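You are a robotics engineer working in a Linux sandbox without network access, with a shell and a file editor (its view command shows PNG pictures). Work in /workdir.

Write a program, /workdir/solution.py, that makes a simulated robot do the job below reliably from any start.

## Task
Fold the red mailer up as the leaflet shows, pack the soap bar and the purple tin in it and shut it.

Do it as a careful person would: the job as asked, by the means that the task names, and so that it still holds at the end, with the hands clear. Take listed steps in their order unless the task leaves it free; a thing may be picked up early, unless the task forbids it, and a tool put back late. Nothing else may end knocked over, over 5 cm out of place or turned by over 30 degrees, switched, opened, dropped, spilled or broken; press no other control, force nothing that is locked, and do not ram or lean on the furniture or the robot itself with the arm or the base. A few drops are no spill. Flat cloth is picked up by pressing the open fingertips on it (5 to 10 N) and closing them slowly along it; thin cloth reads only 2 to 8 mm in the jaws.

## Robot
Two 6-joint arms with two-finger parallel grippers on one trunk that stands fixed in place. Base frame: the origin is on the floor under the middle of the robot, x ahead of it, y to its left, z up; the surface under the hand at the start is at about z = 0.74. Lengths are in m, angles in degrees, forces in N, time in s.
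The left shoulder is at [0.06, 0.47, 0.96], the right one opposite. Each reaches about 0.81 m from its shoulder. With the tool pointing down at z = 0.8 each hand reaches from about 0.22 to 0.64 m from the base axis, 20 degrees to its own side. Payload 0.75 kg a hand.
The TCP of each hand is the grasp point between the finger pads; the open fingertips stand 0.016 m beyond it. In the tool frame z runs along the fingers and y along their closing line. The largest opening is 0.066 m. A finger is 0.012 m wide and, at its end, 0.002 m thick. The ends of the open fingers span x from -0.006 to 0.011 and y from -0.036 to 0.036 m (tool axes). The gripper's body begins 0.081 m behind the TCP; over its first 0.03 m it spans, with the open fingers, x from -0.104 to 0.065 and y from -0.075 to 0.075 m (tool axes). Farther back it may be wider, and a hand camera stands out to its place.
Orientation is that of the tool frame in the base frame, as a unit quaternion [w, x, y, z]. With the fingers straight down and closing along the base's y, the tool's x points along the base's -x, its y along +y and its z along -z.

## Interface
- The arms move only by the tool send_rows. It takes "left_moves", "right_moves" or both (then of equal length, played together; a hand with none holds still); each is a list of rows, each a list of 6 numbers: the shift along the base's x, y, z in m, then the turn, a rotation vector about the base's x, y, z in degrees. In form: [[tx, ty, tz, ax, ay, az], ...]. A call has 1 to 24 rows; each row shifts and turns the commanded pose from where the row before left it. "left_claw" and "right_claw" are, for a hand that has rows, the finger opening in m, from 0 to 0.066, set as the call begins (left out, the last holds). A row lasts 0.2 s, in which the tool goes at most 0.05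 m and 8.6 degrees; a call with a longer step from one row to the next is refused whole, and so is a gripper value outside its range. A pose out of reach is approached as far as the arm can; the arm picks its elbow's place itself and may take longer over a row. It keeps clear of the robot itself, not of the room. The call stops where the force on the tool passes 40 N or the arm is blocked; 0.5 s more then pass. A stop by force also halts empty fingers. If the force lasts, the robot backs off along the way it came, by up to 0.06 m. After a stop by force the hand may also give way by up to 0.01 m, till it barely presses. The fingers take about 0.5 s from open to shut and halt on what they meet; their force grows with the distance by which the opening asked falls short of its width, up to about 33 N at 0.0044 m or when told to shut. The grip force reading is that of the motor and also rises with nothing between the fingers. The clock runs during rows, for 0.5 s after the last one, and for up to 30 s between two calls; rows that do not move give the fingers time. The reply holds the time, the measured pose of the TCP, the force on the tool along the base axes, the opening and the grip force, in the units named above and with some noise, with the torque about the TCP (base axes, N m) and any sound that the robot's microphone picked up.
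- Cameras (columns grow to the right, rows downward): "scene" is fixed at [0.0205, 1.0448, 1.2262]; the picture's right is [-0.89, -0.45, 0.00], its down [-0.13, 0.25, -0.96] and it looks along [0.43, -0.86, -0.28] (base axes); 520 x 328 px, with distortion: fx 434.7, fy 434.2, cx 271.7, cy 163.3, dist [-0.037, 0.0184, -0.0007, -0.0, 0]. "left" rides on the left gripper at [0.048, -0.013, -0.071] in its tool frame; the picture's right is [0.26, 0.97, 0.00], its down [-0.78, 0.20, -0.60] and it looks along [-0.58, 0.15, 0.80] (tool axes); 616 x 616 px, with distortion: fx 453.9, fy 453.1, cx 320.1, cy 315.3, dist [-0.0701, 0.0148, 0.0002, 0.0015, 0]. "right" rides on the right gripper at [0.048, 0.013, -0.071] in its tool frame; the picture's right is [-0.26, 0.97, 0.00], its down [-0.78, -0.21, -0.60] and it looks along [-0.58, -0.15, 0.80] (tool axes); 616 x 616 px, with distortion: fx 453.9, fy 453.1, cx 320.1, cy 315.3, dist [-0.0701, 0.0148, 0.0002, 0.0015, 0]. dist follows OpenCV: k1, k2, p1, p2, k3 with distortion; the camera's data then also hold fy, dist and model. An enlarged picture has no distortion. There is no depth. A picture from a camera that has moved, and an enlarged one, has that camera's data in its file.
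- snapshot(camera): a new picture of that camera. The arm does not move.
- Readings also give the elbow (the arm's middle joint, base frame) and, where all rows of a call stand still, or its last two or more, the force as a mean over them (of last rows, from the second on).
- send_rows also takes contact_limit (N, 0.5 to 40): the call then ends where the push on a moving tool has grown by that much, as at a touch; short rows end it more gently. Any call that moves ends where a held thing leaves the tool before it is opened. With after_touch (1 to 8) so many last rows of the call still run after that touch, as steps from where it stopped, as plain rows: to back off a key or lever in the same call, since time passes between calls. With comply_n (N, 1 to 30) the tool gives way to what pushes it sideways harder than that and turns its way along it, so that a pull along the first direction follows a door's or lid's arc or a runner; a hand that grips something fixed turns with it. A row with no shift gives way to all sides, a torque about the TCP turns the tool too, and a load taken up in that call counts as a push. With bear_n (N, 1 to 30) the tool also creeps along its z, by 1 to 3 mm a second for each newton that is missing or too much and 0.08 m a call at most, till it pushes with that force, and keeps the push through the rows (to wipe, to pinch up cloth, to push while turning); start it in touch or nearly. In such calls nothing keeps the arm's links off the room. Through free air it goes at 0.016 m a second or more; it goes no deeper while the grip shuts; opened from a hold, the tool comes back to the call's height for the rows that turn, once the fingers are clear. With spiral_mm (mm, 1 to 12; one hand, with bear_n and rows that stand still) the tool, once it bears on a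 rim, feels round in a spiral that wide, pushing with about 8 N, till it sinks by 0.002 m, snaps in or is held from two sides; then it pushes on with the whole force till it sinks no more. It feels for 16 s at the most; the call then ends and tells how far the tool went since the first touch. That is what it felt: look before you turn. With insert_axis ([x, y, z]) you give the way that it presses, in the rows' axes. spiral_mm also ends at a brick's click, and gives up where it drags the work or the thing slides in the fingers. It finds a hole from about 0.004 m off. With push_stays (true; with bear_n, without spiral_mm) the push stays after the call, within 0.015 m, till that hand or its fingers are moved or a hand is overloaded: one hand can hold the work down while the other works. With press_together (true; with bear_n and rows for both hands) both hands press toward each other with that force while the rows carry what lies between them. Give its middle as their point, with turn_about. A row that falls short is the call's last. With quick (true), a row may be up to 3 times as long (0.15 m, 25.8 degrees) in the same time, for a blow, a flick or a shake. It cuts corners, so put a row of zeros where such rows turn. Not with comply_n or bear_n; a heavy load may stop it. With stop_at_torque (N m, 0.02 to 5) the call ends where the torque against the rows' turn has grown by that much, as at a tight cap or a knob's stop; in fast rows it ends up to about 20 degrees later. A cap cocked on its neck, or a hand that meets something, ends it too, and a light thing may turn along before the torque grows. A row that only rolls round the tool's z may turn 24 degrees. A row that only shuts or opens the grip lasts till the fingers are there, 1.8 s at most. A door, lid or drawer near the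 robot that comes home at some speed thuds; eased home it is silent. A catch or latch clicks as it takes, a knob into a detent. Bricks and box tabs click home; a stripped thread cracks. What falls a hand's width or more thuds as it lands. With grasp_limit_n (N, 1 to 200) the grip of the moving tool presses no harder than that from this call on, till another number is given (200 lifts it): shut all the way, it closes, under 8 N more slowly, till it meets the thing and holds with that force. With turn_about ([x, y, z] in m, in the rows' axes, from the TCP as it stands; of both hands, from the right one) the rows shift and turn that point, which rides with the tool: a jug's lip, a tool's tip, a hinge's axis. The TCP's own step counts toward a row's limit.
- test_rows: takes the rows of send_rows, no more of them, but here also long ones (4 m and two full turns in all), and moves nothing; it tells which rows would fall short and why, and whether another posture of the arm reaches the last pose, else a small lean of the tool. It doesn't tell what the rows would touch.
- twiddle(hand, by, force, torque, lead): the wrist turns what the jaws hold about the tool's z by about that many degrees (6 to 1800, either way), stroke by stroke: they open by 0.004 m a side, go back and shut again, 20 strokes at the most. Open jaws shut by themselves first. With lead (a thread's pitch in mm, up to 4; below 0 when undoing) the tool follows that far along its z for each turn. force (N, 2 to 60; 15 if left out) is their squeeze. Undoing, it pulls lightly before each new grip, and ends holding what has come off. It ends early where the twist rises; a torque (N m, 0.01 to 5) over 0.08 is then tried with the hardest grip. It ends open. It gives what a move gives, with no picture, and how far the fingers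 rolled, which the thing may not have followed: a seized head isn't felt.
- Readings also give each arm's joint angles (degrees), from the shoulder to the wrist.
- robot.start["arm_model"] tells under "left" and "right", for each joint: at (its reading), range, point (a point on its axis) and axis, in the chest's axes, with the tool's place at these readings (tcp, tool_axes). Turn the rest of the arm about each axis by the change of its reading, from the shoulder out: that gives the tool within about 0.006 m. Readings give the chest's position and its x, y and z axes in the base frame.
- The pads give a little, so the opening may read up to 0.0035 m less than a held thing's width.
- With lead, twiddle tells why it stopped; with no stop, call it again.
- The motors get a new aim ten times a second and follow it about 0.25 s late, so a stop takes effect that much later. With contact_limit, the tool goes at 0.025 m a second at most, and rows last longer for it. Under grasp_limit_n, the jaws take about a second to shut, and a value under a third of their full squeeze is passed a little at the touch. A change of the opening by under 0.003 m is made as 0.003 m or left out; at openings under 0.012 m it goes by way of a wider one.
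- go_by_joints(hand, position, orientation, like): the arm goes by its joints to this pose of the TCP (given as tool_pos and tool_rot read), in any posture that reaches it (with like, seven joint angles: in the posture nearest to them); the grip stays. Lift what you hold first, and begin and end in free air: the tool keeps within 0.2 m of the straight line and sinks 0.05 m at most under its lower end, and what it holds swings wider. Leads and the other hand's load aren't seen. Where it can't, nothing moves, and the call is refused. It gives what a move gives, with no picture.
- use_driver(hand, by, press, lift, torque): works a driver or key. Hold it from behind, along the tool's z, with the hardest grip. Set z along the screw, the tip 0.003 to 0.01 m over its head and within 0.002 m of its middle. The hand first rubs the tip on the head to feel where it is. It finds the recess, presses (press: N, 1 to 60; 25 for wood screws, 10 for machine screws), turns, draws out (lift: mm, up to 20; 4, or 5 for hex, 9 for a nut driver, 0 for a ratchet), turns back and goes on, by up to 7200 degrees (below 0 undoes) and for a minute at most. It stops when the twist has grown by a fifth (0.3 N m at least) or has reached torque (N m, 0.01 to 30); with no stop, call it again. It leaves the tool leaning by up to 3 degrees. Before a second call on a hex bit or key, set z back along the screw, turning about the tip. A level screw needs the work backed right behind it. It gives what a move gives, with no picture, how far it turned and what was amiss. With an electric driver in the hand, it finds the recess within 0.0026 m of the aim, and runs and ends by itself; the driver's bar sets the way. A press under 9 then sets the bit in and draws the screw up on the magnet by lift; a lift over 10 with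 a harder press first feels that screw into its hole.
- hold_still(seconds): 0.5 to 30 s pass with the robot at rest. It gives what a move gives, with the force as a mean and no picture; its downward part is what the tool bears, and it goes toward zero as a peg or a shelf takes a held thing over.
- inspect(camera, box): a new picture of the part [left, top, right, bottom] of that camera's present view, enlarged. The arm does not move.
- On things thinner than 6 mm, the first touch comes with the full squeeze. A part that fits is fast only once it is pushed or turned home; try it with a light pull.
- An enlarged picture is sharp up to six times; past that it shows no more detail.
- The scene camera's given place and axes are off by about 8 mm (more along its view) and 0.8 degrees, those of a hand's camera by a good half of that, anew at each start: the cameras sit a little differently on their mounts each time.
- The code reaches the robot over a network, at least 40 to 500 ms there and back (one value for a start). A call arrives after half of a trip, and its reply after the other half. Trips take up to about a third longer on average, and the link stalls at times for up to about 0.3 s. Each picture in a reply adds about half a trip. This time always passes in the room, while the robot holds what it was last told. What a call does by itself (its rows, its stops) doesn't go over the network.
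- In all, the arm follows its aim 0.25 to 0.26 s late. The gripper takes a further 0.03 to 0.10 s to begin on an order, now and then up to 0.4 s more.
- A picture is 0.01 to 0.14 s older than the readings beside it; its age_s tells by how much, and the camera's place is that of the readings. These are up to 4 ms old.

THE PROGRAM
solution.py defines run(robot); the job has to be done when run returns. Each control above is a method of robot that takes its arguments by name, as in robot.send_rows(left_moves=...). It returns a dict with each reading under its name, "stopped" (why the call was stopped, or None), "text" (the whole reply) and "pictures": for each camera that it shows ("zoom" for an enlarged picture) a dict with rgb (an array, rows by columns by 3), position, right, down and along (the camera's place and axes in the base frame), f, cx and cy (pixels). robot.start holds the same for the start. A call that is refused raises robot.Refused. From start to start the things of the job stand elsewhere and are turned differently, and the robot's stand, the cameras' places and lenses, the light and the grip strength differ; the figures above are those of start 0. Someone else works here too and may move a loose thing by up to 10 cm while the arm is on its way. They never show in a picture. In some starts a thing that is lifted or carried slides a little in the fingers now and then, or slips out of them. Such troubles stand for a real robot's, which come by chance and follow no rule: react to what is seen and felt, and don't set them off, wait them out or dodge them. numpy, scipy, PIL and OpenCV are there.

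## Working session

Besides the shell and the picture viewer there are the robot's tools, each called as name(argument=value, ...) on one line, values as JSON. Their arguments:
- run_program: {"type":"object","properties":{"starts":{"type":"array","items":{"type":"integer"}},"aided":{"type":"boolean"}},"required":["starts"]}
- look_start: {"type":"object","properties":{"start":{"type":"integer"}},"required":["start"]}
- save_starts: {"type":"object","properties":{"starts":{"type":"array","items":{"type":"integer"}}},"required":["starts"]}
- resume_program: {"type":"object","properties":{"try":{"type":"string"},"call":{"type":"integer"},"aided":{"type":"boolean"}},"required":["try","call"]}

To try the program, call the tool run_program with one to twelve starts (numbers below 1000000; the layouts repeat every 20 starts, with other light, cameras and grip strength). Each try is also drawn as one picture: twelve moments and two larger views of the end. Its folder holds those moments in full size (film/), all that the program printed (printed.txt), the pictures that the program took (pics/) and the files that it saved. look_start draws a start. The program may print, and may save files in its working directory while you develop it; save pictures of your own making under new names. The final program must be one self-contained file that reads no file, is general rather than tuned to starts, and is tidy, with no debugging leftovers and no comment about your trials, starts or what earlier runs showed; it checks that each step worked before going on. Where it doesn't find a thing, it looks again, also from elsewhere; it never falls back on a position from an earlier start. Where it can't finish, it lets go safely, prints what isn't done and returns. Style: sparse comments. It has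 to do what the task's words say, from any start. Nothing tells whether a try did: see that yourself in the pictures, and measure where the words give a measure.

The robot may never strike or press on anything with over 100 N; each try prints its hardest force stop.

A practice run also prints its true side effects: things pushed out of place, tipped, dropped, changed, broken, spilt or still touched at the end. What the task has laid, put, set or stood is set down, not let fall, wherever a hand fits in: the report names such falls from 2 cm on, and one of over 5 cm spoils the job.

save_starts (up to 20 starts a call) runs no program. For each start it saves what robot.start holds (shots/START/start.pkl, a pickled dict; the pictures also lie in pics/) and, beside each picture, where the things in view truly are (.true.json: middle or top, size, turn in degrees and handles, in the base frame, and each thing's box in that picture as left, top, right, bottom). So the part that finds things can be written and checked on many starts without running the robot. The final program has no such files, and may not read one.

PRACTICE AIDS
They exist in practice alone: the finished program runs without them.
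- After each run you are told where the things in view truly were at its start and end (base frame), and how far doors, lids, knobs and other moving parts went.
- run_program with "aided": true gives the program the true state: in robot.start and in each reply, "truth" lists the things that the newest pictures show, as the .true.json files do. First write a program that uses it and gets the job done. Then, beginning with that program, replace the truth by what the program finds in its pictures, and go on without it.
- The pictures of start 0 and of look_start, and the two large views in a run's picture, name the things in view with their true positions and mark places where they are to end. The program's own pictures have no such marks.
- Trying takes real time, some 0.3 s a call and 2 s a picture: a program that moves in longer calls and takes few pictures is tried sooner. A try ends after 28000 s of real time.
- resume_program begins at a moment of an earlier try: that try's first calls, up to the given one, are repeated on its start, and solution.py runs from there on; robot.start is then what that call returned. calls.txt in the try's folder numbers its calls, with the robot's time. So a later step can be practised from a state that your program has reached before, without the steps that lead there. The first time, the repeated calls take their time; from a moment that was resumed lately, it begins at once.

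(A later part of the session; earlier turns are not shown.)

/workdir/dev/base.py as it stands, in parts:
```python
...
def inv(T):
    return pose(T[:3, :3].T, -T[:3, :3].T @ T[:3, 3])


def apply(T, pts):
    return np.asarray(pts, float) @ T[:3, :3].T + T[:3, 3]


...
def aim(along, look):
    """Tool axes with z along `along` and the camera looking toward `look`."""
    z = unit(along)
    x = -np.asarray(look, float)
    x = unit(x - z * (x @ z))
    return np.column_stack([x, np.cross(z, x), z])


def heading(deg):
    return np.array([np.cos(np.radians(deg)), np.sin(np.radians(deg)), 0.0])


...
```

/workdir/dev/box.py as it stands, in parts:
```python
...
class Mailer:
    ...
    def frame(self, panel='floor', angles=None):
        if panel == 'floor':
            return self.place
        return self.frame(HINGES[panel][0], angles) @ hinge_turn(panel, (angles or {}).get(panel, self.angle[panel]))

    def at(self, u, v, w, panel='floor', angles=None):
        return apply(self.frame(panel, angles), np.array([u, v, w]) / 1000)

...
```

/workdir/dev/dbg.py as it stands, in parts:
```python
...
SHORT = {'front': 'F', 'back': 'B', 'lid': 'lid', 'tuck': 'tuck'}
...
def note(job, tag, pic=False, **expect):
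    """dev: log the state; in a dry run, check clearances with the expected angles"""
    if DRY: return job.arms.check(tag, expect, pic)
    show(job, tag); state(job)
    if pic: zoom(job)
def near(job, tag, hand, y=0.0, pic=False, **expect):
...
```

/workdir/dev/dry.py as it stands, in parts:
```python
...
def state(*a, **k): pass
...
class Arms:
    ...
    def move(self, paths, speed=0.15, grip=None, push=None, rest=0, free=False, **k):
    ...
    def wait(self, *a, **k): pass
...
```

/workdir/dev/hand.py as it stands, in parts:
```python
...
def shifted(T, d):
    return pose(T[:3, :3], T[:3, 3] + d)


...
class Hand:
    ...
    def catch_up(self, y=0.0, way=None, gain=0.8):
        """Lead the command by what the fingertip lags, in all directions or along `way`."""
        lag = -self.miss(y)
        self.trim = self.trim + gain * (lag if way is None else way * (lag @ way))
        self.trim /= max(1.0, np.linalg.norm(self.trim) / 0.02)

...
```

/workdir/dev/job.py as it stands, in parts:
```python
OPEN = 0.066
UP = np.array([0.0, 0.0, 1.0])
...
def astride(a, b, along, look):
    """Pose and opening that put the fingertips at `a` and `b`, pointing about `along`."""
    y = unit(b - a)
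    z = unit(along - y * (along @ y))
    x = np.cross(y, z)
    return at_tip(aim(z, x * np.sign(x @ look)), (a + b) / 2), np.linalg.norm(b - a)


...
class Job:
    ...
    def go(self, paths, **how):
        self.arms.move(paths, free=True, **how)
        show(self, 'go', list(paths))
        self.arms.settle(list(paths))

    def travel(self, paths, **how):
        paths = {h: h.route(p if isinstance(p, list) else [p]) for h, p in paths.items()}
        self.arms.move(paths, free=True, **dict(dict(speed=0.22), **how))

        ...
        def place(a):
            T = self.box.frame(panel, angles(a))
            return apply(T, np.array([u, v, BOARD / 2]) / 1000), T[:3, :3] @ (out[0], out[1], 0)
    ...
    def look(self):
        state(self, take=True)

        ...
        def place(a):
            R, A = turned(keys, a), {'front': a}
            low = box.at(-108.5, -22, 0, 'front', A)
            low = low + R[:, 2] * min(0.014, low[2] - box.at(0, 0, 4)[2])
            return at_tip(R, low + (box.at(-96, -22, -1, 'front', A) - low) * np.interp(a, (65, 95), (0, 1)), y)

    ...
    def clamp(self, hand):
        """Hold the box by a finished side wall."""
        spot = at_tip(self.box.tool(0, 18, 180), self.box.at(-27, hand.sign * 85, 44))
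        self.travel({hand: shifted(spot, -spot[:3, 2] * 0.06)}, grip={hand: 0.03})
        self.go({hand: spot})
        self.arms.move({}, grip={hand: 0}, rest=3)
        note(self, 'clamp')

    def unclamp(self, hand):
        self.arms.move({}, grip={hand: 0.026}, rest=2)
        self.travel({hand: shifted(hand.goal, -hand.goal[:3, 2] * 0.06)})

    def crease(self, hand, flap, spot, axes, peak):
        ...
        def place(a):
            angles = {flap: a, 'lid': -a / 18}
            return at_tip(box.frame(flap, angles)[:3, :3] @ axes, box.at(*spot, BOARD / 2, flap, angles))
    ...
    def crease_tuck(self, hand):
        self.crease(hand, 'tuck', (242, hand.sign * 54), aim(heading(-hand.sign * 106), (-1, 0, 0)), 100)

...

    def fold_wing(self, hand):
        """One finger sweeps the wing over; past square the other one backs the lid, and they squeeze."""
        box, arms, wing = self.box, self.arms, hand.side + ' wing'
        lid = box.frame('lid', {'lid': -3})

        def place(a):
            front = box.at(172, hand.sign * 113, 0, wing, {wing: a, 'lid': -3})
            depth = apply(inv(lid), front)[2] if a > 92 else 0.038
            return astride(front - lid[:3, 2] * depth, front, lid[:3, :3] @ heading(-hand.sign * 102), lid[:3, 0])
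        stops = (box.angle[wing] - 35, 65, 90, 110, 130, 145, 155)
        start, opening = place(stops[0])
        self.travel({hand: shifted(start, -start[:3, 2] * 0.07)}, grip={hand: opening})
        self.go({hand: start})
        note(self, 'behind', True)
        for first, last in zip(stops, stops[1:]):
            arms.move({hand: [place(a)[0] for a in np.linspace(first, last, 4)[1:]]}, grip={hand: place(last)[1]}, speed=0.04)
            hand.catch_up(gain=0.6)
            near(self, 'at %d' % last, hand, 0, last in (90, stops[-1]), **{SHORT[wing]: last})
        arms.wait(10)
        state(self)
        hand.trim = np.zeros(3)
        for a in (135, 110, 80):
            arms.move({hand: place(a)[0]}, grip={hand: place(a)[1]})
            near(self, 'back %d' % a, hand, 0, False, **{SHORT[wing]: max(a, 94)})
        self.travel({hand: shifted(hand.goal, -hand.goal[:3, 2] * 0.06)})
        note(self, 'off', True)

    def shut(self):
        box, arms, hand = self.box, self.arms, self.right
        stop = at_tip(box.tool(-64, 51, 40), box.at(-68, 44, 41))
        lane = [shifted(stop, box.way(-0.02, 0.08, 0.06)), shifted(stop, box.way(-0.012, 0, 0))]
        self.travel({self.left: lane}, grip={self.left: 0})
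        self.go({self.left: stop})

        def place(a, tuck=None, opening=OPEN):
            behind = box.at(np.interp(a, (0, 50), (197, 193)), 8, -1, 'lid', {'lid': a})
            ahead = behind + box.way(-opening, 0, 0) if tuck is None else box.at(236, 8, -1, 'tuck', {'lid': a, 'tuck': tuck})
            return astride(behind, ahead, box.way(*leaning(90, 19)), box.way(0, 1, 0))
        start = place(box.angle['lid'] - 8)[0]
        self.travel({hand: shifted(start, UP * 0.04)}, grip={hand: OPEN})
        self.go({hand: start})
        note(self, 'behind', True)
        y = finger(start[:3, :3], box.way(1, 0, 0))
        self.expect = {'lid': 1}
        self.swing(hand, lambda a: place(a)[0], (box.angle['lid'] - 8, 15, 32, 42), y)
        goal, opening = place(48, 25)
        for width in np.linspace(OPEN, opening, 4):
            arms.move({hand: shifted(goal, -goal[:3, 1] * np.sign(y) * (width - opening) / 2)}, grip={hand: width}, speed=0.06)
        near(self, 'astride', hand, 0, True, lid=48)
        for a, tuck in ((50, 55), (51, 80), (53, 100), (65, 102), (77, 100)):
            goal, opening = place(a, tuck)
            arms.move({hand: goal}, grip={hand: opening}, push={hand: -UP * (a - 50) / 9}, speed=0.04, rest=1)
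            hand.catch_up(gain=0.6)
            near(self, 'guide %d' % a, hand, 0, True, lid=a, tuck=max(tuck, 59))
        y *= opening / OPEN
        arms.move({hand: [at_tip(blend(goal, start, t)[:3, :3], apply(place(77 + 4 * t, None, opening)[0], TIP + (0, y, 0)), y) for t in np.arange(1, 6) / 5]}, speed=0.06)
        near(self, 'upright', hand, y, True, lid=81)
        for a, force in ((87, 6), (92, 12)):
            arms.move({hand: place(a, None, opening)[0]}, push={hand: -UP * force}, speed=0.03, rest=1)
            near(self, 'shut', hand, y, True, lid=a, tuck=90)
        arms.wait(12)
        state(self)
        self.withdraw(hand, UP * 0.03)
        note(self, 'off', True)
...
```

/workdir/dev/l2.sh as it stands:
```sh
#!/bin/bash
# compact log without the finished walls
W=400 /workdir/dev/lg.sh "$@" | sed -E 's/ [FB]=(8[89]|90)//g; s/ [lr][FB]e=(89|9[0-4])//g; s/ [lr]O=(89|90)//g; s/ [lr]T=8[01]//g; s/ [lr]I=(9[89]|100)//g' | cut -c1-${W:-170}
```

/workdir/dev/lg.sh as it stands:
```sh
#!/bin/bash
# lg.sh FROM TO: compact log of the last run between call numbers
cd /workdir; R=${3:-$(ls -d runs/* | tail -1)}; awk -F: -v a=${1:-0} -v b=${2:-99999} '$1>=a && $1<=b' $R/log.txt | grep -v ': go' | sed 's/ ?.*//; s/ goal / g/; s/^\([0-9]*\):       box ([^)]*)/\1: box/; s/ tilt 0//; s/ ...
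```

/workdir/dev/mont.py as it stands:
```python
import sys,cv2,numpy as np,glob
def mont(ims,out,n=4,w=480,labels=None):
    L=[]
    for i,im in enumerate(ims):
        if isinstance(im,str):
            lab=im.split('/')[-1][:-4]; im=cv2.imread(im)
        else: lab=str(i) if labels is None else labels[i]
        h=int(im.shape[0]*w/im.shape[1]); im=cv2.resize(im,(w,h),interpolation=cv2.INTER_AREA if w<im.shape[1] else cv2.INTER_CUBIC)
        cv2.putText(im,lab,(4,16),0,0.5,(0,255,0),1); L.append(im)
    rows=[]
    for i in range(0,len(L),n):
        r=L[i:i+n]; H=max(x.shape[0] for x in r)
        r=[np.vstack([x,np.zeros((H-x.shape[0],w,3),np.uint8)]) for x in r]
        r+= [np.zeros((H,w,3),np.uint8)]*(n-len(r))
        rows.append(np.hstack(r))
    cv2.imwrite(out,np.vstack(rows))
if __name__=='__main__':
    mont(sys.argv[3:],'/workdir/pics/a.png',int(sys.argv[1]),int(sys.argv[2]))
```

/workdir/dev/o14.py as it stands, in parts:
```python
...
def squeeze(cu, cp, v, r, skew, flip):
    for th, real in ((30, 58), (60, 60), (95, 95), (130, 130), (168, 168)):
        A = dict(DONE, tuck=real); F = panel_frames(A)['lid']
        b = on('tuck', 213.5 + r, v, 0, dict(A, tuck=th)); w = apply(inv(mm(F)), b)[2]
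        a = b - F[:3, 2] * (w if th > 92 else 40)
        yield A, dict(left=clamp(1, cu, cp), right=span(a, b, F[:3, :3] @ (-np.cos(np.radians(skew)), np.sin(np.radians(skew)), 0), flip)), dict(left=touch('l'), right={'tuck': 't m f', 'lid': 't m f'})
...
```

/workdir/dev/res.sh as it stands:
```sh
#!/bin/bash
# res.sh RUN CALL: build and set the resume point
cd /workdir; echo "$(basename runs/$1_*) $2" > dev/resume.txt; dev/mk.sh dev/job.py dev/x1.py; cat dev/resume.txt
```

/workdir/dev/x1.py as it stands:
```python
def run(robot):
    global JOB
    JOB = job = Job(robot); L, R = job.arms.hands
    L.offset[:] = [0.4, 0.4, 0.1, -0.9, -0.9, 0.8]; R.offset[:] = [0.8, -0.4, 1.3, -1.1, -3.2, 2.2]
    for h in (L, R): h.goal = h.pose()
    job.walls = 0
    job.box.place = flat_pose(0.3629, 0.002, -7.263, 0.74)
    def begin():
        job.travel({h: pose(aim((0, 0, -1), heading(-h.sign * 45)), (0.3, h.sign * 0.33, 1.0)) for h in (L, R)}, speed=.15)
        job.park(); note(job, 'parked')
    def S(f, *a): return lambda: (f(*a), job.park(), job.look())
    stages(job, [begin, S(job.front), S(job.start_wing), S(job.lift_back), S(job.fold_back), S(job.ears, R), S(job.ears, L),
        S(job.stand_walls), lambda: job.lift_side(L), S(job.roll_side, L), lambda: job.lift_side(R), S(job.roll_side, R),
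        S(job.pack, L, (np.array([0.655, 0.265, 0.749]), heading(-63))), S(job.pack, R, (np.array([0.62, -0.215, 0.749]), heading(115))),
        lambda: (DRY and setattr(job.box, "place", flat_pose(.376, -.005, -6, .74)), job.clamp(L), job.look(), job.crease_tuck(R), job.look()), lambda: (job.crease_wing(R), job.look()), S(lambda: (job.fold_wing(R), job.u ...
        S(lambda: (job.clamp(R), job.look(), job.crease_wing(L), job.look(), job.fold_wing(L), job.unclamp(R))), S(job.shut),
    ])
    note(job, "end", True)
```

resume_program(try="runs/047_start1", call=780, aided=true)

```text
start 1: the program ran to its end; ended at 976 s after 60 calls; force stops 0; side effects: none; picture: runs/048_start1/film.png
truly, at the start (base frame, m): red mailer middle [0.363, 0.002, 0.741], turned -97.0 degrees; soap bar middle [0.655, 0.265, 0.749], turned -63.0 degrees; red mailer inside top [0.367, 0.001, 0.743], turned -97.0 degrees; purple tin middle [0.62, -0.215, 0.749], turned 115.0 degrees; red mailer right outer wall middle [0.348, -0.113, 0.741], turned to -0.0 degrees (shut 90.0, open 0.0); red mailer right wall top middle [0.345, -0.144, 0.741], turned to 0.0 degrees (shut 90.0, open 0.0); red mailer right front ear middle [0.27, -0.096, 0.741], turned to -0.0 degrees (shut 90.0, open 0.0); red mailer right inner wall middle [0.341, -0.174, 0.741], turned to 0.0 degrees (shut 90.0, open 0.0); red mailer right back ear middle [0.429, -0.116, 0.741], turned to 0.0 degrees (shut 90.0, open 0.0); red mailer front wall middle [0.282, 0.012, 0.741], turned to 0.0 degrees (shut 90.0, open 0.0); red mailer back wall middle [0.444, -0.008, 0.741], turned to -0.0 degrees (shut 90.0, open 0.0); red mailer right lid wing middle [0.512, -0.115, 0.741], turned to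 0.0 degrees (shut 90.0, open 0.0); red mailer lid middle [0.523, -0.018, 0.741], turned to -0.0 degrees (shut 90.0, open 0.0); red mailer left outer wall middle [0.378, 0.117, 0.741], turned to -0.0 degrees (shut 90.0, open 0.0); red mailer left front ear middle [0.297, 0.12, 0.741], turned to -0.0 degrees (shut 90.0, open 0.0); red mailer left back ear middle [0.456, 0.1, 0.741], turned to 0.0 degrees (shut 90.0, open 0.0)
truly, at the end (base frame, m): red mailer middle [0.397, -0.016, 0.741], turned -103.0 degrees; soap bar middle [0.409, 0.011, 0.752], turned -12.0 degrees; red mailer inside top [0.4, -0.017, 0.743], turned -103.0 degrees; purple tin middle [0.39, -0.046, 0.752], turned 167.0 degrees; red mailer right lid wing middle [0.377, -0.089, 0.811], turned to 94.0 degrees (shut 90.0, open 0.0); red mailer right wall top middle [0.377, -0.099, 0.797], turned to 81.7 degrees (shut 90.0, open 0.0); orange salt slab middle [0.33, -0.384, 0.753], turned -94.0 degrees; red mailer right outer wall middle [0.376, -0.102, 0.769], turned to 89.6 degrees (shut 90.0, open 0.0); pink salt slab middle [0.42, -0.386, 0.753], turned -94.0 degrees; red mailer right inner wall middle [0.378, -0.095, 0.77], turned to 97.5 degrees (shut 90.0, open 0.0); red mailer left lid wing middle [0.411, 0.058, 0.811], turned to 94.3 degrees (shut 90.0, open 0.0); red mailer left wall top middle [0.416, 0.067, 0.797], turned to 80.7 degrees (shut 90.0, open 0.0); red mailer left front ear middle [0.386, 0.074, 0.767], turned to 89.5 degrees (shut 90.0, open 0.0); red mailer left outer wall middle [0.417, 0.07, 0.769], turned to 89.6 degrees (shut 90.0, open 0.0); red mailer left inner wall middle [0.415, 0.063, 0.771], turned to 98.5 degrees (shut 90.0, open 0.0); red mailer tuck flap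 middle [0.343, -0.004, 0.848], turned to 58.0 degrees (shut 90.0, open 0.0)
truly, parts that move: red mailer right outer wall turns from 90 (shut) to 0 (open) degrees: -0 at the start, -0 to 90.4 on the way, 89.6 at the end; red mailer right wall top turns from 90 (shut) to 0 (open) degrees: 0 at the start, 0 to 81.7 on the way, 81.7 at the end; red mailer right front ear turns from 90 (shut) to 0 (open) degrees: -0 at the start, -0 to -0 on the way, -0 at the end; red mailer right inner wall turns from 90 (shut) to 0 (open) degrees: 0 at the start, 0 to 98.8 on the way, 97.5 at the end; red mailer right back ear turns from 90 (shut) to 0 (open) degrees: 0 at the start, 0 to 0 on the way, 0 at the end; red mailer front wall turns from 90 (shut) to 0 (open) degrees: 0 at the start, 0 to 91.4 on the way, 90.7 at the end; red mailer back wall turns from 90 (shut) to 0 (open) degrees: -0 at the start, -0 to 91.4 on the way, 91.4 at the end; red mailer right lid wing turns from 90 (shut) to 0 (open) degrees: 0 at the start, -0.3 to 157.7 on the way, 94 at the end
```

```bash
cd /workdir; dev/l2.sh 780 900 | sed 's/ [lr]W=9.//g'; ls runs/048_start1/pics/*zoom.png | tail -13 | head -12 > /tmp/f; python3 dev/mont.py 4 400 $(cat /tmp/f)
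```

```text
786: behind | l (-67 44 41) e(1 -0 -0) F(-1 2 1) w0.0 | r (37 7 142) e(-0 -1 -1) F(3 5 -1) w65.5 
787: box -5.8 moved (0 -0) 0.2 tuck=58 rT=82
790: at 15 r (38.9 6.5 144.7) g(35 8 141) F (4 5 0) w66 box (-4 -0) -0.1 B=91 lid=7 tuck=58 rT=82 
792: at 32 r (15.1 6.5 137.4) g(12 8 131) F (6 3 2) w66 box (-5 -1) -0.7 B=91 lid=23 tuck=58 rT=82 
794: at 42 r (-2.7 8.0 125.4) g(-0 8 121) F (4 3 1) w66 box (-5 -1) -0.7 B=91 lid=37 tuck=58 rT=82 
800: astride r (-31.0 7.4 123.3) g(-25 8 125) F (-4 -5 2) w42 box (-10 -5) -5.7 F=91 B=91 lid=46 tuck=58 rT=82 
803: guide 50 r (-34.3 8.5 117.4) g(-28 8 117) F (4 6 0) w40 box (-11 -5) -6.2 F=91 B=91 lid=48 tuck=61 rT=82 
806: guide 51 r (-32.7 10.4 113.2) g(-27 8 111) F (1 5 1) w37 box (-6 -4) -7.2 F=91 B=91 lid=50 tuck=73 rT=82 
809: guide 53 r (-28.2 9.2 106.5) g(-26 8 105) F (1 5 1) w32 box (7 -6) -7.4 F=91 B=91 lid=55 tuck=74 rT=82 
812: guide 65 r (-35.7 5.9 79.9) g(-34 8 87) F (-2 2 2) w32 box (13 -8) -7.0 F=91 lid=71 tuck=70 rT=82 
815: guide 77 r (-38.4 5.7 63.4) g(-39 8 68) F (-0 0 3) w32 box (15 -8) -6.8 F=91 lid=80 tuck=69 rT=82 
818: upright r (-25.2 7.1 70.9) g(-28 8 73) F (-2 -4 2) w32 box (16 -8) -7.1 F=91 lid=82 tuck=59 rT=82 
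821: shut r (-26.0 6.0 63.5) g(-29 8 64) F (0 -1 8) w32 box (16 -8) -7.1 F=91 lid=86 tuck=48 rT=82 
824: shut r (-25.5 6.5 62.2) g(-30 8 57) F (-2 -8 23) w31 box (16 -8) -7.1 F=91 lid=87 tuck=38 rT=82 
827: box -13.2 moved (16 -7) -7.2 F=91 lid=87 tuck=38 rT=82
829: off | l (-66 44 39) e(2 -0 -2) F(0 0 0) w0.0 | r (-44 -10 134) e(2 -2 1) F(2 3 -2) w31.6 
830: box -13.0 moved (16 -8) -7.0 F=91 lid=80 tuck=57 rT=82
834: later | l (-88 126 103) e(0 2 2) F(1 -1 -2) w0.0 
835: box -13.0 moved (16 -8) -7.0 F=91 lid=53 tuck=58 rT=82
838: box -13.0 moved (16 -8) -7.0 tuck=58 rT=82
838: ==== checkpoint after stage 18
838: end 
839: box -13.0 moved (0 0) 0.0 tuck=58 rT=82
```

View /workdir/pics/a.png

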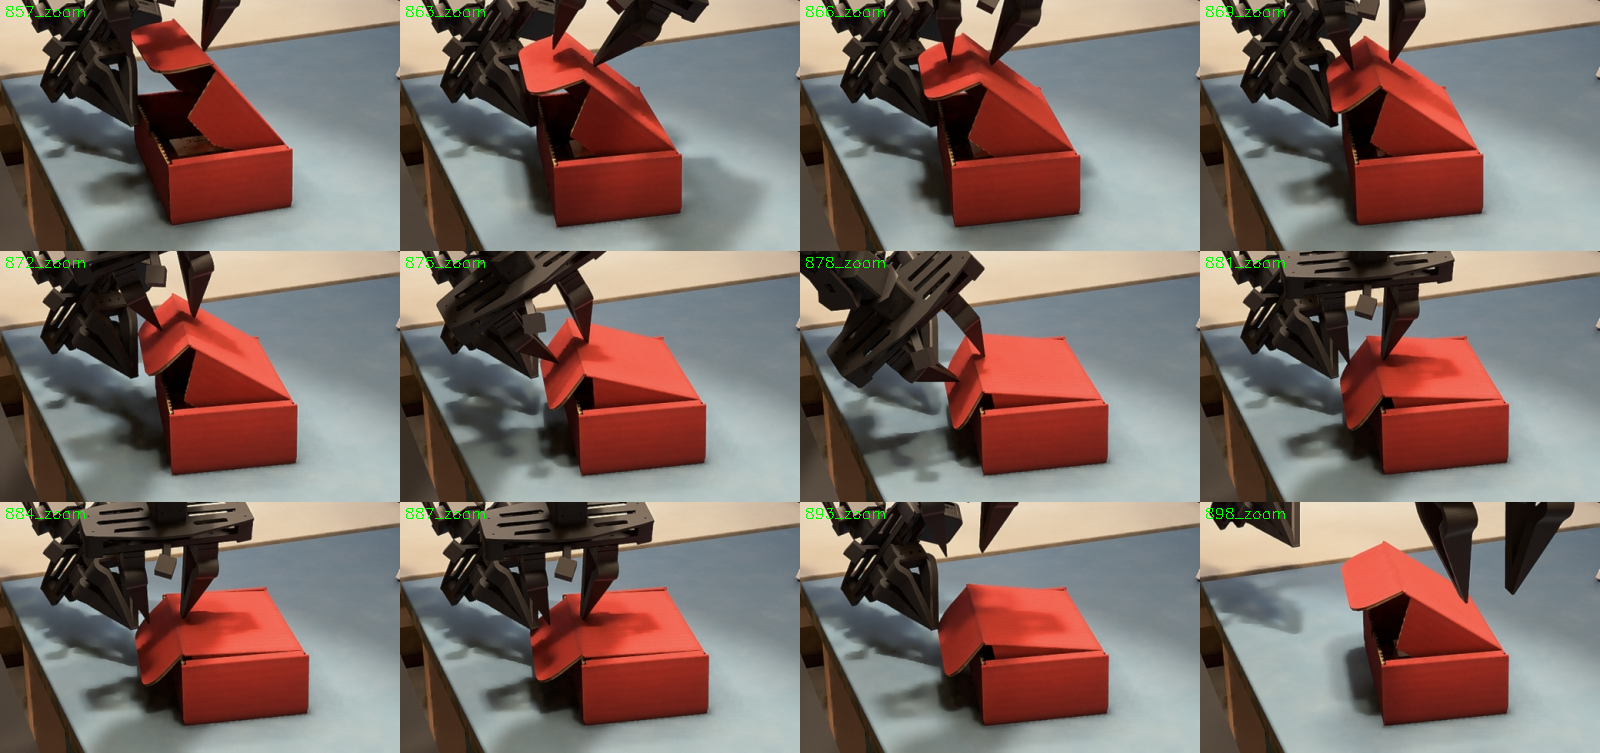

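```bash
cd /workdir; python3 - <<'E'
s=open('dev/job.py').read()
s=s.replace("aim(heading(-hand.sign * 106), (-1, 0, 0)), 100)","aim(heading(-hand.sign * 106), (-1, 0, 0)), 129)")
s=s.replace("angles = {flap: a, 'lid': -a / 18}","angles = {flap: a, 'lid': -min(a, 80) / 18}")
s=s.replace("(197, 193))","(195, 186))").replace("box.at(236, 8, -1, 'tuck'","box.at(241, 8, -1, 'tuck'")
s=s.replace("goal, opening = place(48, 25)\n","goal, opening = place(46, 45)\n        hand.trim = np.zeros(3)\n")
s=s.replace("np.linspace(OPEN, opening, 4):","np.linspace(OPEN, opening, 3):")
s=s.replace("((50, 55), (51, 80), (53, 100), (65, 102), (77, 100))","((47, 70), (48, 90), (50, 108), (62, 108), (73, 106))").replace("max(tuck, 59)","max(tuck, 74)").replace("lid=48)","lid=46)")
s=s.replace("place(77 + 4 * t, None, opening)","place(73 + 7 * t, None, opening)").replace("-UP * (a - 50) / 9","-UP * max(a - 50, 0) / 12")
open('dev/job.py','w').write(s)
E
python3 dev/dry.py dev/job.py dev/x1.py 14 | sed 's/l\[lO-5[^]]*\]//; s/r\[rO-5[^]]*\]//' | grep -v '^at 1[1345][0-9]\|^back 1' | cut -c1-200; dev/res.sh 044 631
```

```text
clamp      l[lFe-3 lO-5 lT-3 lI-5]  | q
astride    l[lFe-3 lO-5 lT-3 lI-5]  | q [29, 28, 106, 102, 55, 51]
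at 43      l[lFe-3 lO-5 lT-3 lI-5] r[tuck-6]  | q [33, 26, 116, 125, 51, -7]
at 86      l[lFe-3 lO-5 lT-3 lI-5] r[tuck-6] l body 18 cam-tuck@1.0; r body 29 rail-rW@1.0 | q [36, 32, 121, 144, 64, -62]
at 129     l[lFe-3 lO-5 lT-3 lI-5] r[tuck-5 rW-7 lid+1] l body 15 cam-tuck@0.6; r body 19 rail-rW@1.0 | q [35, 43, 116, 145, 81, -108]
back       l[lFe-3 lO-5 lT-3 lI-5] r[lid+3 tuck-6 rW-4] l body 15 cam-tuck@0.3; r body 20 rail-rW@0.1 | q [36, 29, 121, 141, 59, -49]
off        l[lFe-3 lO-5 lT-3 lI-5] l body 23 cam-tuck@0.2 | q [30, 23, 131, 136, 65, -50]
astride    l[lFe-3 lO-5 lT-3 lI-5] l body 23 cam-tuck@0.0 | q [31, 25, 99, 47, 44, -83]
at 28      l[lFe-3 lO-5 lT-3 lI-5] r[rW-4] l body 23 cam-tuck@0.2 | q [40, 19, 109, 33, 24, -42]
at 56      l[lFe-3 lO-5 lT-3 lI-5] r[rW-4] l body 23 cam-tuck@0.2; r dq -18 -@0.6 | q [50, 19, 106, -20, 26, 40]
at 85      l[lFe-3 lO-5 lT-3 lI-5] r[rW-3 tuck-10] l body 23 cam-tuck@0.2 | q [57, 27, 91, -32, 50, 77]
back       l[lFe-3 lO-5 lT-3 lI-5] r[tuck-6 rW-4] l body 23 cam-tuck@0.2; r dq -15 -@1.0 | q [48, 18, 108, -9, 22, 21]
off        l[lFe-3 lO-5 lT-3 lI-5] l body 23 cam-tuck@0.2; r dq -15 -@0.2 | q [48, 8, 112, -7, 29, 20]
behind     l[lFe-3 lO-5 lT-3 lI-5] l body 23 cam-tuck@0.0 | q [20, 38, 110, 105, 67, -142]
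at 65      l[lFe-3 lO-5 lT-3 lI-5] r[rW-1] l body 23 cam-tuck@0.3 | q [25, 36, 114, 110, 65, -144]
at 90      l[lFe-3 lO-5 lT-3 lI-5] r[rW-2 lid+4] l body 23 cam-tuck@0.5 | q [27, 37, 112, 112, 64, -144]
back 80    l[lFe-3 lO-5 lT-3 lI-5] r[lid+4 rW+2] l body 23 cam-tuck@0.5 | q [26, 36, 113, 111, 64, -144]
off        l[lFe-3 lO-5 lT-3 lI-5] l body 23 cam-tuck@0.2 | q [18, 32, 120, 104, 69, -145]
clamp      r[rFe-3 rO-5 rT-3 rI-5] l body 23 cam-tuck@0.0; r body 12 cam-rW@1.0 | q
astride    r[rFe-3 rO-5 rT-3 rI-5] r body 12 cam-rW@0.1 | q [31, 34, 83, 43, 57, -86]
at 28      l[lW-4] r[rFe-3 rO-5 rT-3 rI-5] r body 12 cam-rW@0.2 | q [37, 25, 98, 38, 34, -57]
at 56      l[lW-4] r[rFe-3 rO-5 rT-3 rI-5] r body 12 cam-rW@0.2; l dq -15 -@1.0 | q [47, 23, 100, -1, 26, 9]
at 85      l[lW-3 tuck-10] r[rFe-3 rO-5 rT-3 rI-5] r body 12 cam-rW@0.2 | q [55, 28, 89, -28, 44, 61]
back       l[tuck-6 lW-4] r[rFe-3 rO-5 rT-3 rI-5] r body 12 cam-rW@0.2; l dq -16 -@1.0 | q [44, 23, 101, 12, 25, -10]
off        r[rFe-3 rO-5 rT-3 rI-5] l dq -16 -@0.2; r body 12 cam-rW@0.2 | q [43, 13, 105, 11, 31, -10]
behind     r[rFe-3 rO-5 rT-3 rI-5] r body 12 cam-rW@0.1 | q [21, 46, 91, 91, 72, -129]
at 65      r[rFe-3 rO-5 rT-3 rI-5] l[lW-1] r body 12 cam-rW@0.3 | q [24, 44, 96, 95, 70, -132]
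at 90      l[lW-2 lid+4] r[rFe-3 rO-5 rT-3 rI-5] r body 12 cam-rW@0.5 | q [26, 44, 96, 96, 69, -132]
back 80    l[lid+4 lW+2] r[rFe-3 rO-5 rT-3 rI-5] r body 12 cam-rW@0.5 | q [25, 43, 96, 96, 70, -132]
off        r[rFe-3 rO-5 rT-3 rI-5] r body 12 cam-rW@0.2 | q [17, 40, 101, 90, 74, -132]
behind     l[F-1] r body 12 cam-rW@0.0 | q [49, 41, 61, 12, 63, -40]
at 15      l[F-1] r[lid+1]  | q [52, 37, 69, 12, 59, -37]
at 32      l[F-1] r[lid-0] l body 22 rail-tuck@1.0 | q [54, 35, 74, 12, 55, -36]
at 42      l[F-1] r[lid-1 tuck+4] l body 25 rail-tuck@1.0 | q [55, 35, 76, 12, 53, -35]
astride    l[F-1] r[lid-3 tuck+3] l body 26 rail-tuck@0.1 | q [46, 45, 60, 33, 75, -42]
guide 47   l[F-1] r[lid-2 tuck+1] l body 28 rail-tuck@0.3 | q [50, 40, 68, 22, 63, -40]
guide 48   l[F-1] r[lid-2 tuck-1] l body 29 rail-lid@1.0 | q [54, 36, 75, 12, 53, -36]
guide 50   l[F-1] r[lid-2 tuck-2] l body 29 rail-lid@1.0 | q [58, 33, 82, 0, 43, -28]
guide 62   l[F-1] r[lid-1 tuck-1] l body 29 rail-lid@0.3 | q [63, 32, 91, -23, 32, -9]
guide 73   l[F-1] r[lid-1 tuck-1] hands 16 rail-block@1.0; r dq -16 -@1.0 | q [67, 33, 97, -52, 27, 19]
upright    l[F-1] r[lid-1 tuck+2] hands 18 rail-block@0.2 | q [56, 37, 81, 12, 46, -35]
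shut       l[F-1] r[lid-2]  | q [56, 38, 82, 12, 44, -35]
shut       l[F-1] r[F+3 lid-2]  | q [56, 38, 82, 13, 43, -36]
off        l[F-1]  | q [55, 29, 82, 11, 52, -34]
later      l[F-1]  | q [45, 12, 140, 134, 28, -55]
end         | q [32, 0, 116, 10, 59, -63] [32, 0, 116, 10, 59, -63]
044_start1 631
```

```bash
cd /workdir; python3 - <<'E'
s=open('dev/job.py').read()
s=s.replace("(-1, 0, 0)), 129)","(-1, 0, 0)), 100)").replace("-min(a, 80) / 18","-a / 18")
a=s.index("    def fold_wing"); b=s.index("    def shut")
s=s[:a]+'''    def overfold(self, hand, flap, spot, along, look, stops):
        """One finger sweeps a flap of the lid over; past square the other one backs the lid, and they squeeze."""
        box, arms = self.box, self.arms
        lid = box.frame('lid', {'lid': -3})

        def place(a):
            front = box.at(*spot, 0, flap, {flap: a, 'lid': -3})
            depth = apply(inv(lid), front)[2] if a > 92 else 0.038
            return astride(front - lid[:3, 2] * depth, front, lid[:3, :3] @ along, lid[:3, :3] @ look)
        stops = (box.angle[flap] - 32,) + stops
        start, opening = place(stops[0])
        self.travel({hand: shifted(start, -start[:3, 2] * 0.07)}, grip={hand: opening})
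        self.go({hand: start})
        note(self, 'behind', True)
        for first, last in zip(stops, stops[1:]):
            arms.move({hand: [place(a)[0] for a in np.linspace(first, last, 4)[1:]]}, grip={hand: place(last)[1]}, speed=0.04)
            hand.catch_up(gain=0.6)
            near(self, 'at %d' % last, hand, 0, last in (90, stops[-1]), **{SHORT[flap]: last})
        arms.wait(10)
        state(self)
        hand.trim = np.zeros(3)
        for a in np.array([0.87, 0.7, 0.5]) * stops[-1]:
            arms.move({hand: place(a)[0]}, grip={hand: place(a)[1]})
            near(self, 'back %d' % a, hand, 0, False, **{SHORT[flap]: max(a, stops[-1] * .6)})
        self.travel({hand: shifted(hand.goal, -hand.goal[:3, 2] * 0.06)})
        note(self, 'off', True)

    def fold_tuck(self, hand):
        self.overfold(hand, 'tuck', (251, hand.sign * 22), heading(180 + hand.sign * 22), (0, hand.sign, 0), (65, 90, 108, 125))

    def fold_wing(self, hand):
        self.overfold(hand, hand.side + ' wing', (172, hand.sign * 113), heading(-hand.sign * 102), (1, 0, 0), (65, 90, 110, 130, 143, 152))

'''+s[b:]
open('dev/job.py','w').write(s)
s=open('dev/x1.py').read()
s=s.replace("job.fold_wing(L), job.unclamp(R))), S(job.shut)","job.fold_wing(L), job.unclamp(R))), S(lambda: (job.clamp(R), job.look(), job.fold_tuck(L), job.unclamp(R))), S(job.shut)")
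open('dev/x1.py','w').write(s)
E
python3 dev/dry.py dev/job.py dev/x1.py 18 | sed 's/l\[lFe-3[^]]*\]//; s/r\[rFe-3[^]]*\]//' | head -12 | cut -c1-200; dev/res.sh 047 780
```

```text
clamp       r body 12 cam-rW@1.0 | q
behind      r body 12 cam-rW@0.0; l lim -15 q3-@0.9; l MISS -6 -@0.9; l dq -19 -@0.9 | q [42, 54, 29, 22, 90, 128]
at 65       l[tuck+1] r body 12 cam-rW@0.5 | q [43, 46, 45, 22, 81, 126]
at 90      l[tuck-1 lid+4]  r body 12 cam-rW@0.5 | q [43, 45, 51, 22, 77, 125]
at 108     l[lid+5 tuck-3]  r body 12 cam-rW@1.0 | q [43, 45, 52, 22, 75, 124]
at 125     l[lid+4 tuck-4]  r body 12 cam-rW@1.0 | q [43, 46, 53, 22, 74, 123]
back 108   l[lid+5 tuck-3]  r body 12 cam-rW@1.0 | q [43, 45, 52, 22, 75, 124]
back 87    l[lid+5 tuck-1]  r body 12 cam-rW@1.0 | q [43, 45, 50, 22, 77, 125]
back 62    l[tuck+3]  r body 12 cam-rW@0.5 | q [43, 46, 45, 22, 81, 126]
off         r body 12 cam-rW@0.2 | q [40, 45, 37, 22, 91, 127]
behind     l[F-1] r body 12 cam-rW@0.0 | q [49, 41, 61, 12, 63, -40]
at 15      l[F-1] r[lid+1]  | q [52, 37, 69, 12, 59, -37]
047_start1 780
```

```bash
cd /workdir; sed -i "s/(251, hand.sign \* 22), heading(180 + hand.sign \* 22)/(251, hand.sign * 24), heading(180 + hand.sign * 34)/" dev/job.py
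python3 dev/dry.py dev/job.py dev/x1.py 18 | sed 's/l\[lFe-3[^]]*\]//; s/r\[rFe-3[^]]*\]//' | head -10 | cut -c1-200; dev/res.sh 047 780
```

```text
clamp       r body 12 cam-rW@1.0 | q
behind      r body 12 cam-rW@0.0 | q [38, 44, 52, 33, 73, 118]
at 65       l[tuck-1] r body 12 cam-rW@0.5 | q [39, 40, 62, 34, 68, 115]
at 90      l[tuck-2 lid+4]  r body 12 cam-rW@0.5 | q [40, 39, 65, 35, 65, 114]
at 108     l[lid+5 tuck-4]  r body 12 cam-rW@1.0 | q [40, 40, 66, 36, 63, 112]
at 125     l[lid+4 tuck-4]  r body 12 cam-rW@1.0 | q [40, 41, 67, 36, 62, 111]
back 108   l[lid+5 tuck-4]  r body 12 cam-rW@1.0 | q [40, 40, 66, 36, 63, 112]
back 87    l[lid+5 tuck-2]  r body 12 cam-rW@1.0 | q [40, 39, 65, 35, 65, 114]
back 62    l[tuck+2]  r body 12 cam-rW@0.5 | q [39, 40, 61, 34, 68, 115]
off         r body 12 cam-rW@0.2 | q [36, 35, 60, 34, 75, 116]
047_start1 780
```

resume_program(try="runs/047_start1", call=780, aided=true)

```text
start 1: the program ran to its end; ended at 1026 s after 98 calls; force stops 0; side effects: none; picture: runs/049_start1/film.png
truly, at the start (base frame, m): red mailer middle [0.363, 0.002, 0.741], turned -97.0 degrees; soap bar middle [0.655, 0.265, 0.749], turned -63.0 degrees; red mailer inside top [0.367, 0.001, 0.743], turned -97.0 degrees; purple tin middle [0.62, -0.215, 0.749], turned 115.0 degrees; red mailer right outer wall middle [0.348, -0.113, 0.741], turned to -0.0 degrees (shut 90.0, open 0.0); red mailer right wall top middle [0.345, -0.144, 0.741], turned to 0.0 degrees (shut 90.0, open 0.0); red mailer right front ear middle [0.27, -0.096, 0.741], turned to -0.0 degrees (shut 90.0, open 0.0); red mailer right inner wall middle [0.341, -0.174, 0.741], turned to 0.0 degrees (shut 90.0, open 0.0); red mailer right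 back ear middle [0.429, -0.116, 0.741], turned to 0.0 degrees (shut 90.0, open 0.0); red mailer front wall middle [0.282, 0.012, 0.741], turned to 0.0 degrees (shut 90.0, open 0.0); red mailer back wall middle [0.444, -0.008, 0.741], turned to -0.0 degrees (shut 90.0, open 0.0); red mailer right lid wing middle [0.512, -0.115, 0.741], turned to 0.0 degrees (shut 90.0, open 0.0); red mailer lid middle [0.523, -0.018, 0.741], turned to -0.0 degrees (shut 90.0, open 0.0); red mailer left outer wall middle [0.378, 0.117, 0.741], turned to -0.0 degrees (shut 90.0, open 0.0); red mailer left front ear middle [0.297, 0.12, 0.741], turned to -0.0 degrees (shut 90.0, open 0.0); red mailer left back ear middle [0.456, 0.1, 0.741], turned to 0.0 degrees (shut 90.0, open 0.0)
truly, at the end (base frame, m): red mailer middle [0.382, -0.011, 0.741], turned -99.0 degrees; soap bar middle [0.394, 0.013, 0.752], turned -9.0 degrees; red mailer inside top [0.386, -0.011, 0.743], turned -99.0 degrees; purple tin middle [0.378, -0.043, 0.752], turned 170.0 degrees; red mailer right wall top middle [0.368, -0.095, 0.797], turned to 82.4 degrees (shut 90.0, open 0.0); orange salt slab middle [0.33, -0.384, 0.753], turned -94.0 degrees; red mailer right outer wall middle [0.367, -0.098, 0.769], turned to 89.5 degrees (shut 90.0, open 0.0); pink salt slab middle [0.42, -0.386, 0.753], turned -94.0 degrees; red mailer left wall top middle [0.395, 0.074, 0.797], turned to 80.7 degrees (shut 90.0, open 0.0); red mailer right inner wall middle [0.368, -0.091, 0.77], turned to 96.8 degrees (shut 90.0, open 0.0); red mailer right lid wing middle [0.37, -0.085, 0.774], turned to 94.0 degrees (shut 90.0, open 0.0); red mailer right back ear middle [0.397, -0.099, 0.767], turned to 89.5 degrees (shut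 90.0, open 0.0); red mailer left outer wall middle [0.396, 0.077, 0.769], turned to 89.6 degrees (shut 90.0, open 0.0); red mailer left inner wall middle [0.395, 0.07, 0.771], turned to 98.5 degrees (shut 90.0, open 0.0); red mailer left lid wing middle [0.394, 0.064, 0.774], turned to 94.3 degrees (shut 90.0, open 0.0); red salt slab middle [0.515, -0.386, 0.753], turned -86.0 degrees
truly, parts that move: red mailer right outer wall turns from 90 (shut) to 0 (open) degrees: -0 at the start, -0 to 89.6 on the way, 89.5 at the end; red mailer right wall top turns from 90 (shut) to 0 (open) degrees: 0 at the start, 0 to 82.6 on the way, 82.4 at the end; red mailer right front ear turns from 90 (shut) to 0 (open) degrees: -0 at the start, -0 to -0 on the way, -0 at the end; red mailer right inner wall turns from 90 (shut) to 0 (open) degrees: 0 at the start, 0 to 97.9 on the way, 96.8 at the end; red mailer right back ear turns from 90 (shut) to 0 (open) degrees: 0 at the start, 0 to 89.5 on the way, 89.5 at the end; red mailer front wall turns from 90 (shut) to 0 (open) degrees: 0 at the start, 0 to 90.9 on the way, 89.4 at the end; red mailer back wall turns from 90 (shut) to 0 (open) degrees: -0 at the start, -0 to 91.4 on the way, 91.1 at the end; red mailer right lid wing turns from 90 (shut) to 0 (open) degrees: 0 at the start, 0 to 94.1 on the way, 94 at the end
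```

```bash
cd /workdir; dev/l2.sh 780 990 | sed 's/ [lr]W=9.//g'; ls runs/049_start1/pics/*zoom.png | tail -13 | head -12 > /tmp/f; python3 dev/mont.py 4 400 $(cat /tmp/f)
```

```text
786: clamp | r (-27 -83 47) e(0 2 3) F(2 3 -0) w8.7 
787: box -6.1 moved (0 2) -0.1 tuck=58 rT=83
788: box -6.1 moved (0 2) -0.1 tuck=58 rT=83
793: behind | r (-27 -86 48) e(0 1 4) F(1 1 -1) w8.7 
794: box -5.2 moved (-1 -1) 0.8 tuck=58 rT=82
797: at 65 l (48.2 23.1 181.6) g(47 24 179) F (5 -3 0) w39 box (-1 -1) 0.8 tuck=59 rT=82 
799: at 90 l (40.6 23.1 165.7) g(42 24 163) F (0 -1 2) w39 box (-1 -1) 0.8 tuck=85 rT=82 
802: at 108 l (40.0 22.5 151.0) g(42 24 152) F (-3 1 4) w37 box (-1 -1) 0.6 tuck=110 rT=82 
804: at 125 l (43.5 22.4 143.9) g(44 24 141) F (-0 -1 6) w33 box (-1 -1) 0.6 tuck=125 rT=82 
807: box -5.2 moved (-1 -1) 0.8 tilt 1 lid=2 tuck=130 rT=82
809: back 108 l (42.4 24.3 155.1) g(42 24 151) F (-1 1 -1) w38 box (-1 -1) 0.8 lid=-2 tuck=105 rT=82 
811: back 87 l (43.6 23.8 168.8) g(42 24 165) F (0 1 -1) w38 box (-1 -1) 0.8 tuck=83 rT=82 
813: back 62 l (48.3 24.8 182.4) g(48 24 180) F (-2 2 -1) w38 box (-1 -1) 0.8 tuck=77 rT=82 
814: off | r (-27 -86 50) e(0 1 6) F(0 0 -3) w8.7 
815: box -5.2 moved (-1 -1) 0.8 tilt 1 tuck=77 rT=82
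821: box -5.0 moved (-1 -1) 1.1 rT=82 rI=97
821: ==== checkpoint after stage 18
825: behind | l (-67 44 40) e(1 -0 -1) F(-2 1 1) w0.0 | r (37 9 140) e(-1 1 -0) F(1 1 1) w65.8 
826: box -5.0 moved (0 -0) 0.0 tuck=77 rT=82
829: at 15 r (39.8 7.3 141.9) g(36 8 138) F (5 6 1) w66 box (-5 0) -0.7 B=91 lid=7 tuck=77 rT=82 
831: at 32 r (16.2 7.4 134.2) g(14 8 126) F (5 4 1) w66 box (-5 -0) -0.8 B=91 lid=23 tuck=77 rT=82 
833: at 42 r (-0.1 8.3 122.1) g(4 8 117) F (4 4 2) w66 box (-5 -0) -0.8 B=91 lid=37 tuck=77 rT=82 
838: astride r (-22.0 8.2 124.3) g(-24 8 122) F (-2 -5 2) w52 box (-9 -3) -3.8 F=91 B=91 lid=37 tuck=77 rT=82 rI=97 
841: guide 47 r (-22.0 9.1 120.0) g(-24 8 115) F (5 4 0) w46 box (-10 -3) -4.7 F=91 B=91 lid=36 tuck=89 rT=82 rI=97 
844: guide 48 r (-23.4 9.2 113.8) g(-22 8 109) F (3 4 1) w42 box (-10 -3) -4.7 F=91 B=91 lid=39 tuck=102 rT=82 rI=97 
847: guide 50 r (-22.5 10.3 107.4) g(-20 8 104) F (1 4 3) w35 box (-7 -3) -5.3 F=91 B=91 lid=44 tuck=114 rT=82 rI=97 
850: guide 62 r (-27.8 9.3 91.1) g(-29 8 87) F (1 3 2) w35 box (-3 -4) -5.0 F=91 B=91 lid=56 tuck=114 rT=82 rI=97 
853: guide 73 r (-33.9 7.0 66.6) g(-34 8 71) F (-2 -4 13) w37 box (1 -7) -4.3 B=91 lid=74 tuck=106 rT=82 rI=97 
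856: upright r (-19.2 5.6 65.2) g(-21 8 73) F (-1 -3 2) w38 box (1 -6) -4.5 B=91 lid=84 tuck=95 rT=82 rI=97 
859: shut r (-19.9 4.8 55.6) g(-22 8 63) F (0 -2 17) w38 box (1 -6) -4.5 B=91 lid=91 tuck=88 rT=82 rI=97 
862: shut r (-19.1 5.3 55.2) g(-23 8 57) F (-3 -8 27) w38 box (1 -6) -4.2 B=91 lid=92 tuck=88 rT=82 rI=97 
865: box -9.1 moved (1 -6) -4.1 B=91 lid=92 tuck=88 rT=82 rI=97
867: off | l (-67 44 38) e(1 0 -3) F(-0 0 1) w0.0 | r (-39 -8 136) e(2 1 2) F(2 4 -1) w38.4 
868: box -9.2 moved (1 -6) -4.2 B=91 lid=92 tuck=88 rT=82 rI=97
872: later | l (-89 126 104) e(-1 2 3) F(1 -1 -2) w0.0 
873: box -9.3 moved (1 -6) -4.3 B=91 lid=92 tuck=88 rT=82
876: box -9.0 moved (1 -6) -4.0 rT=82 rI=97
876: ==== checkpoint after stage 19
876: end 
877: box -9.0 moved (0 0) 0.0 rT=82 rI=97
```

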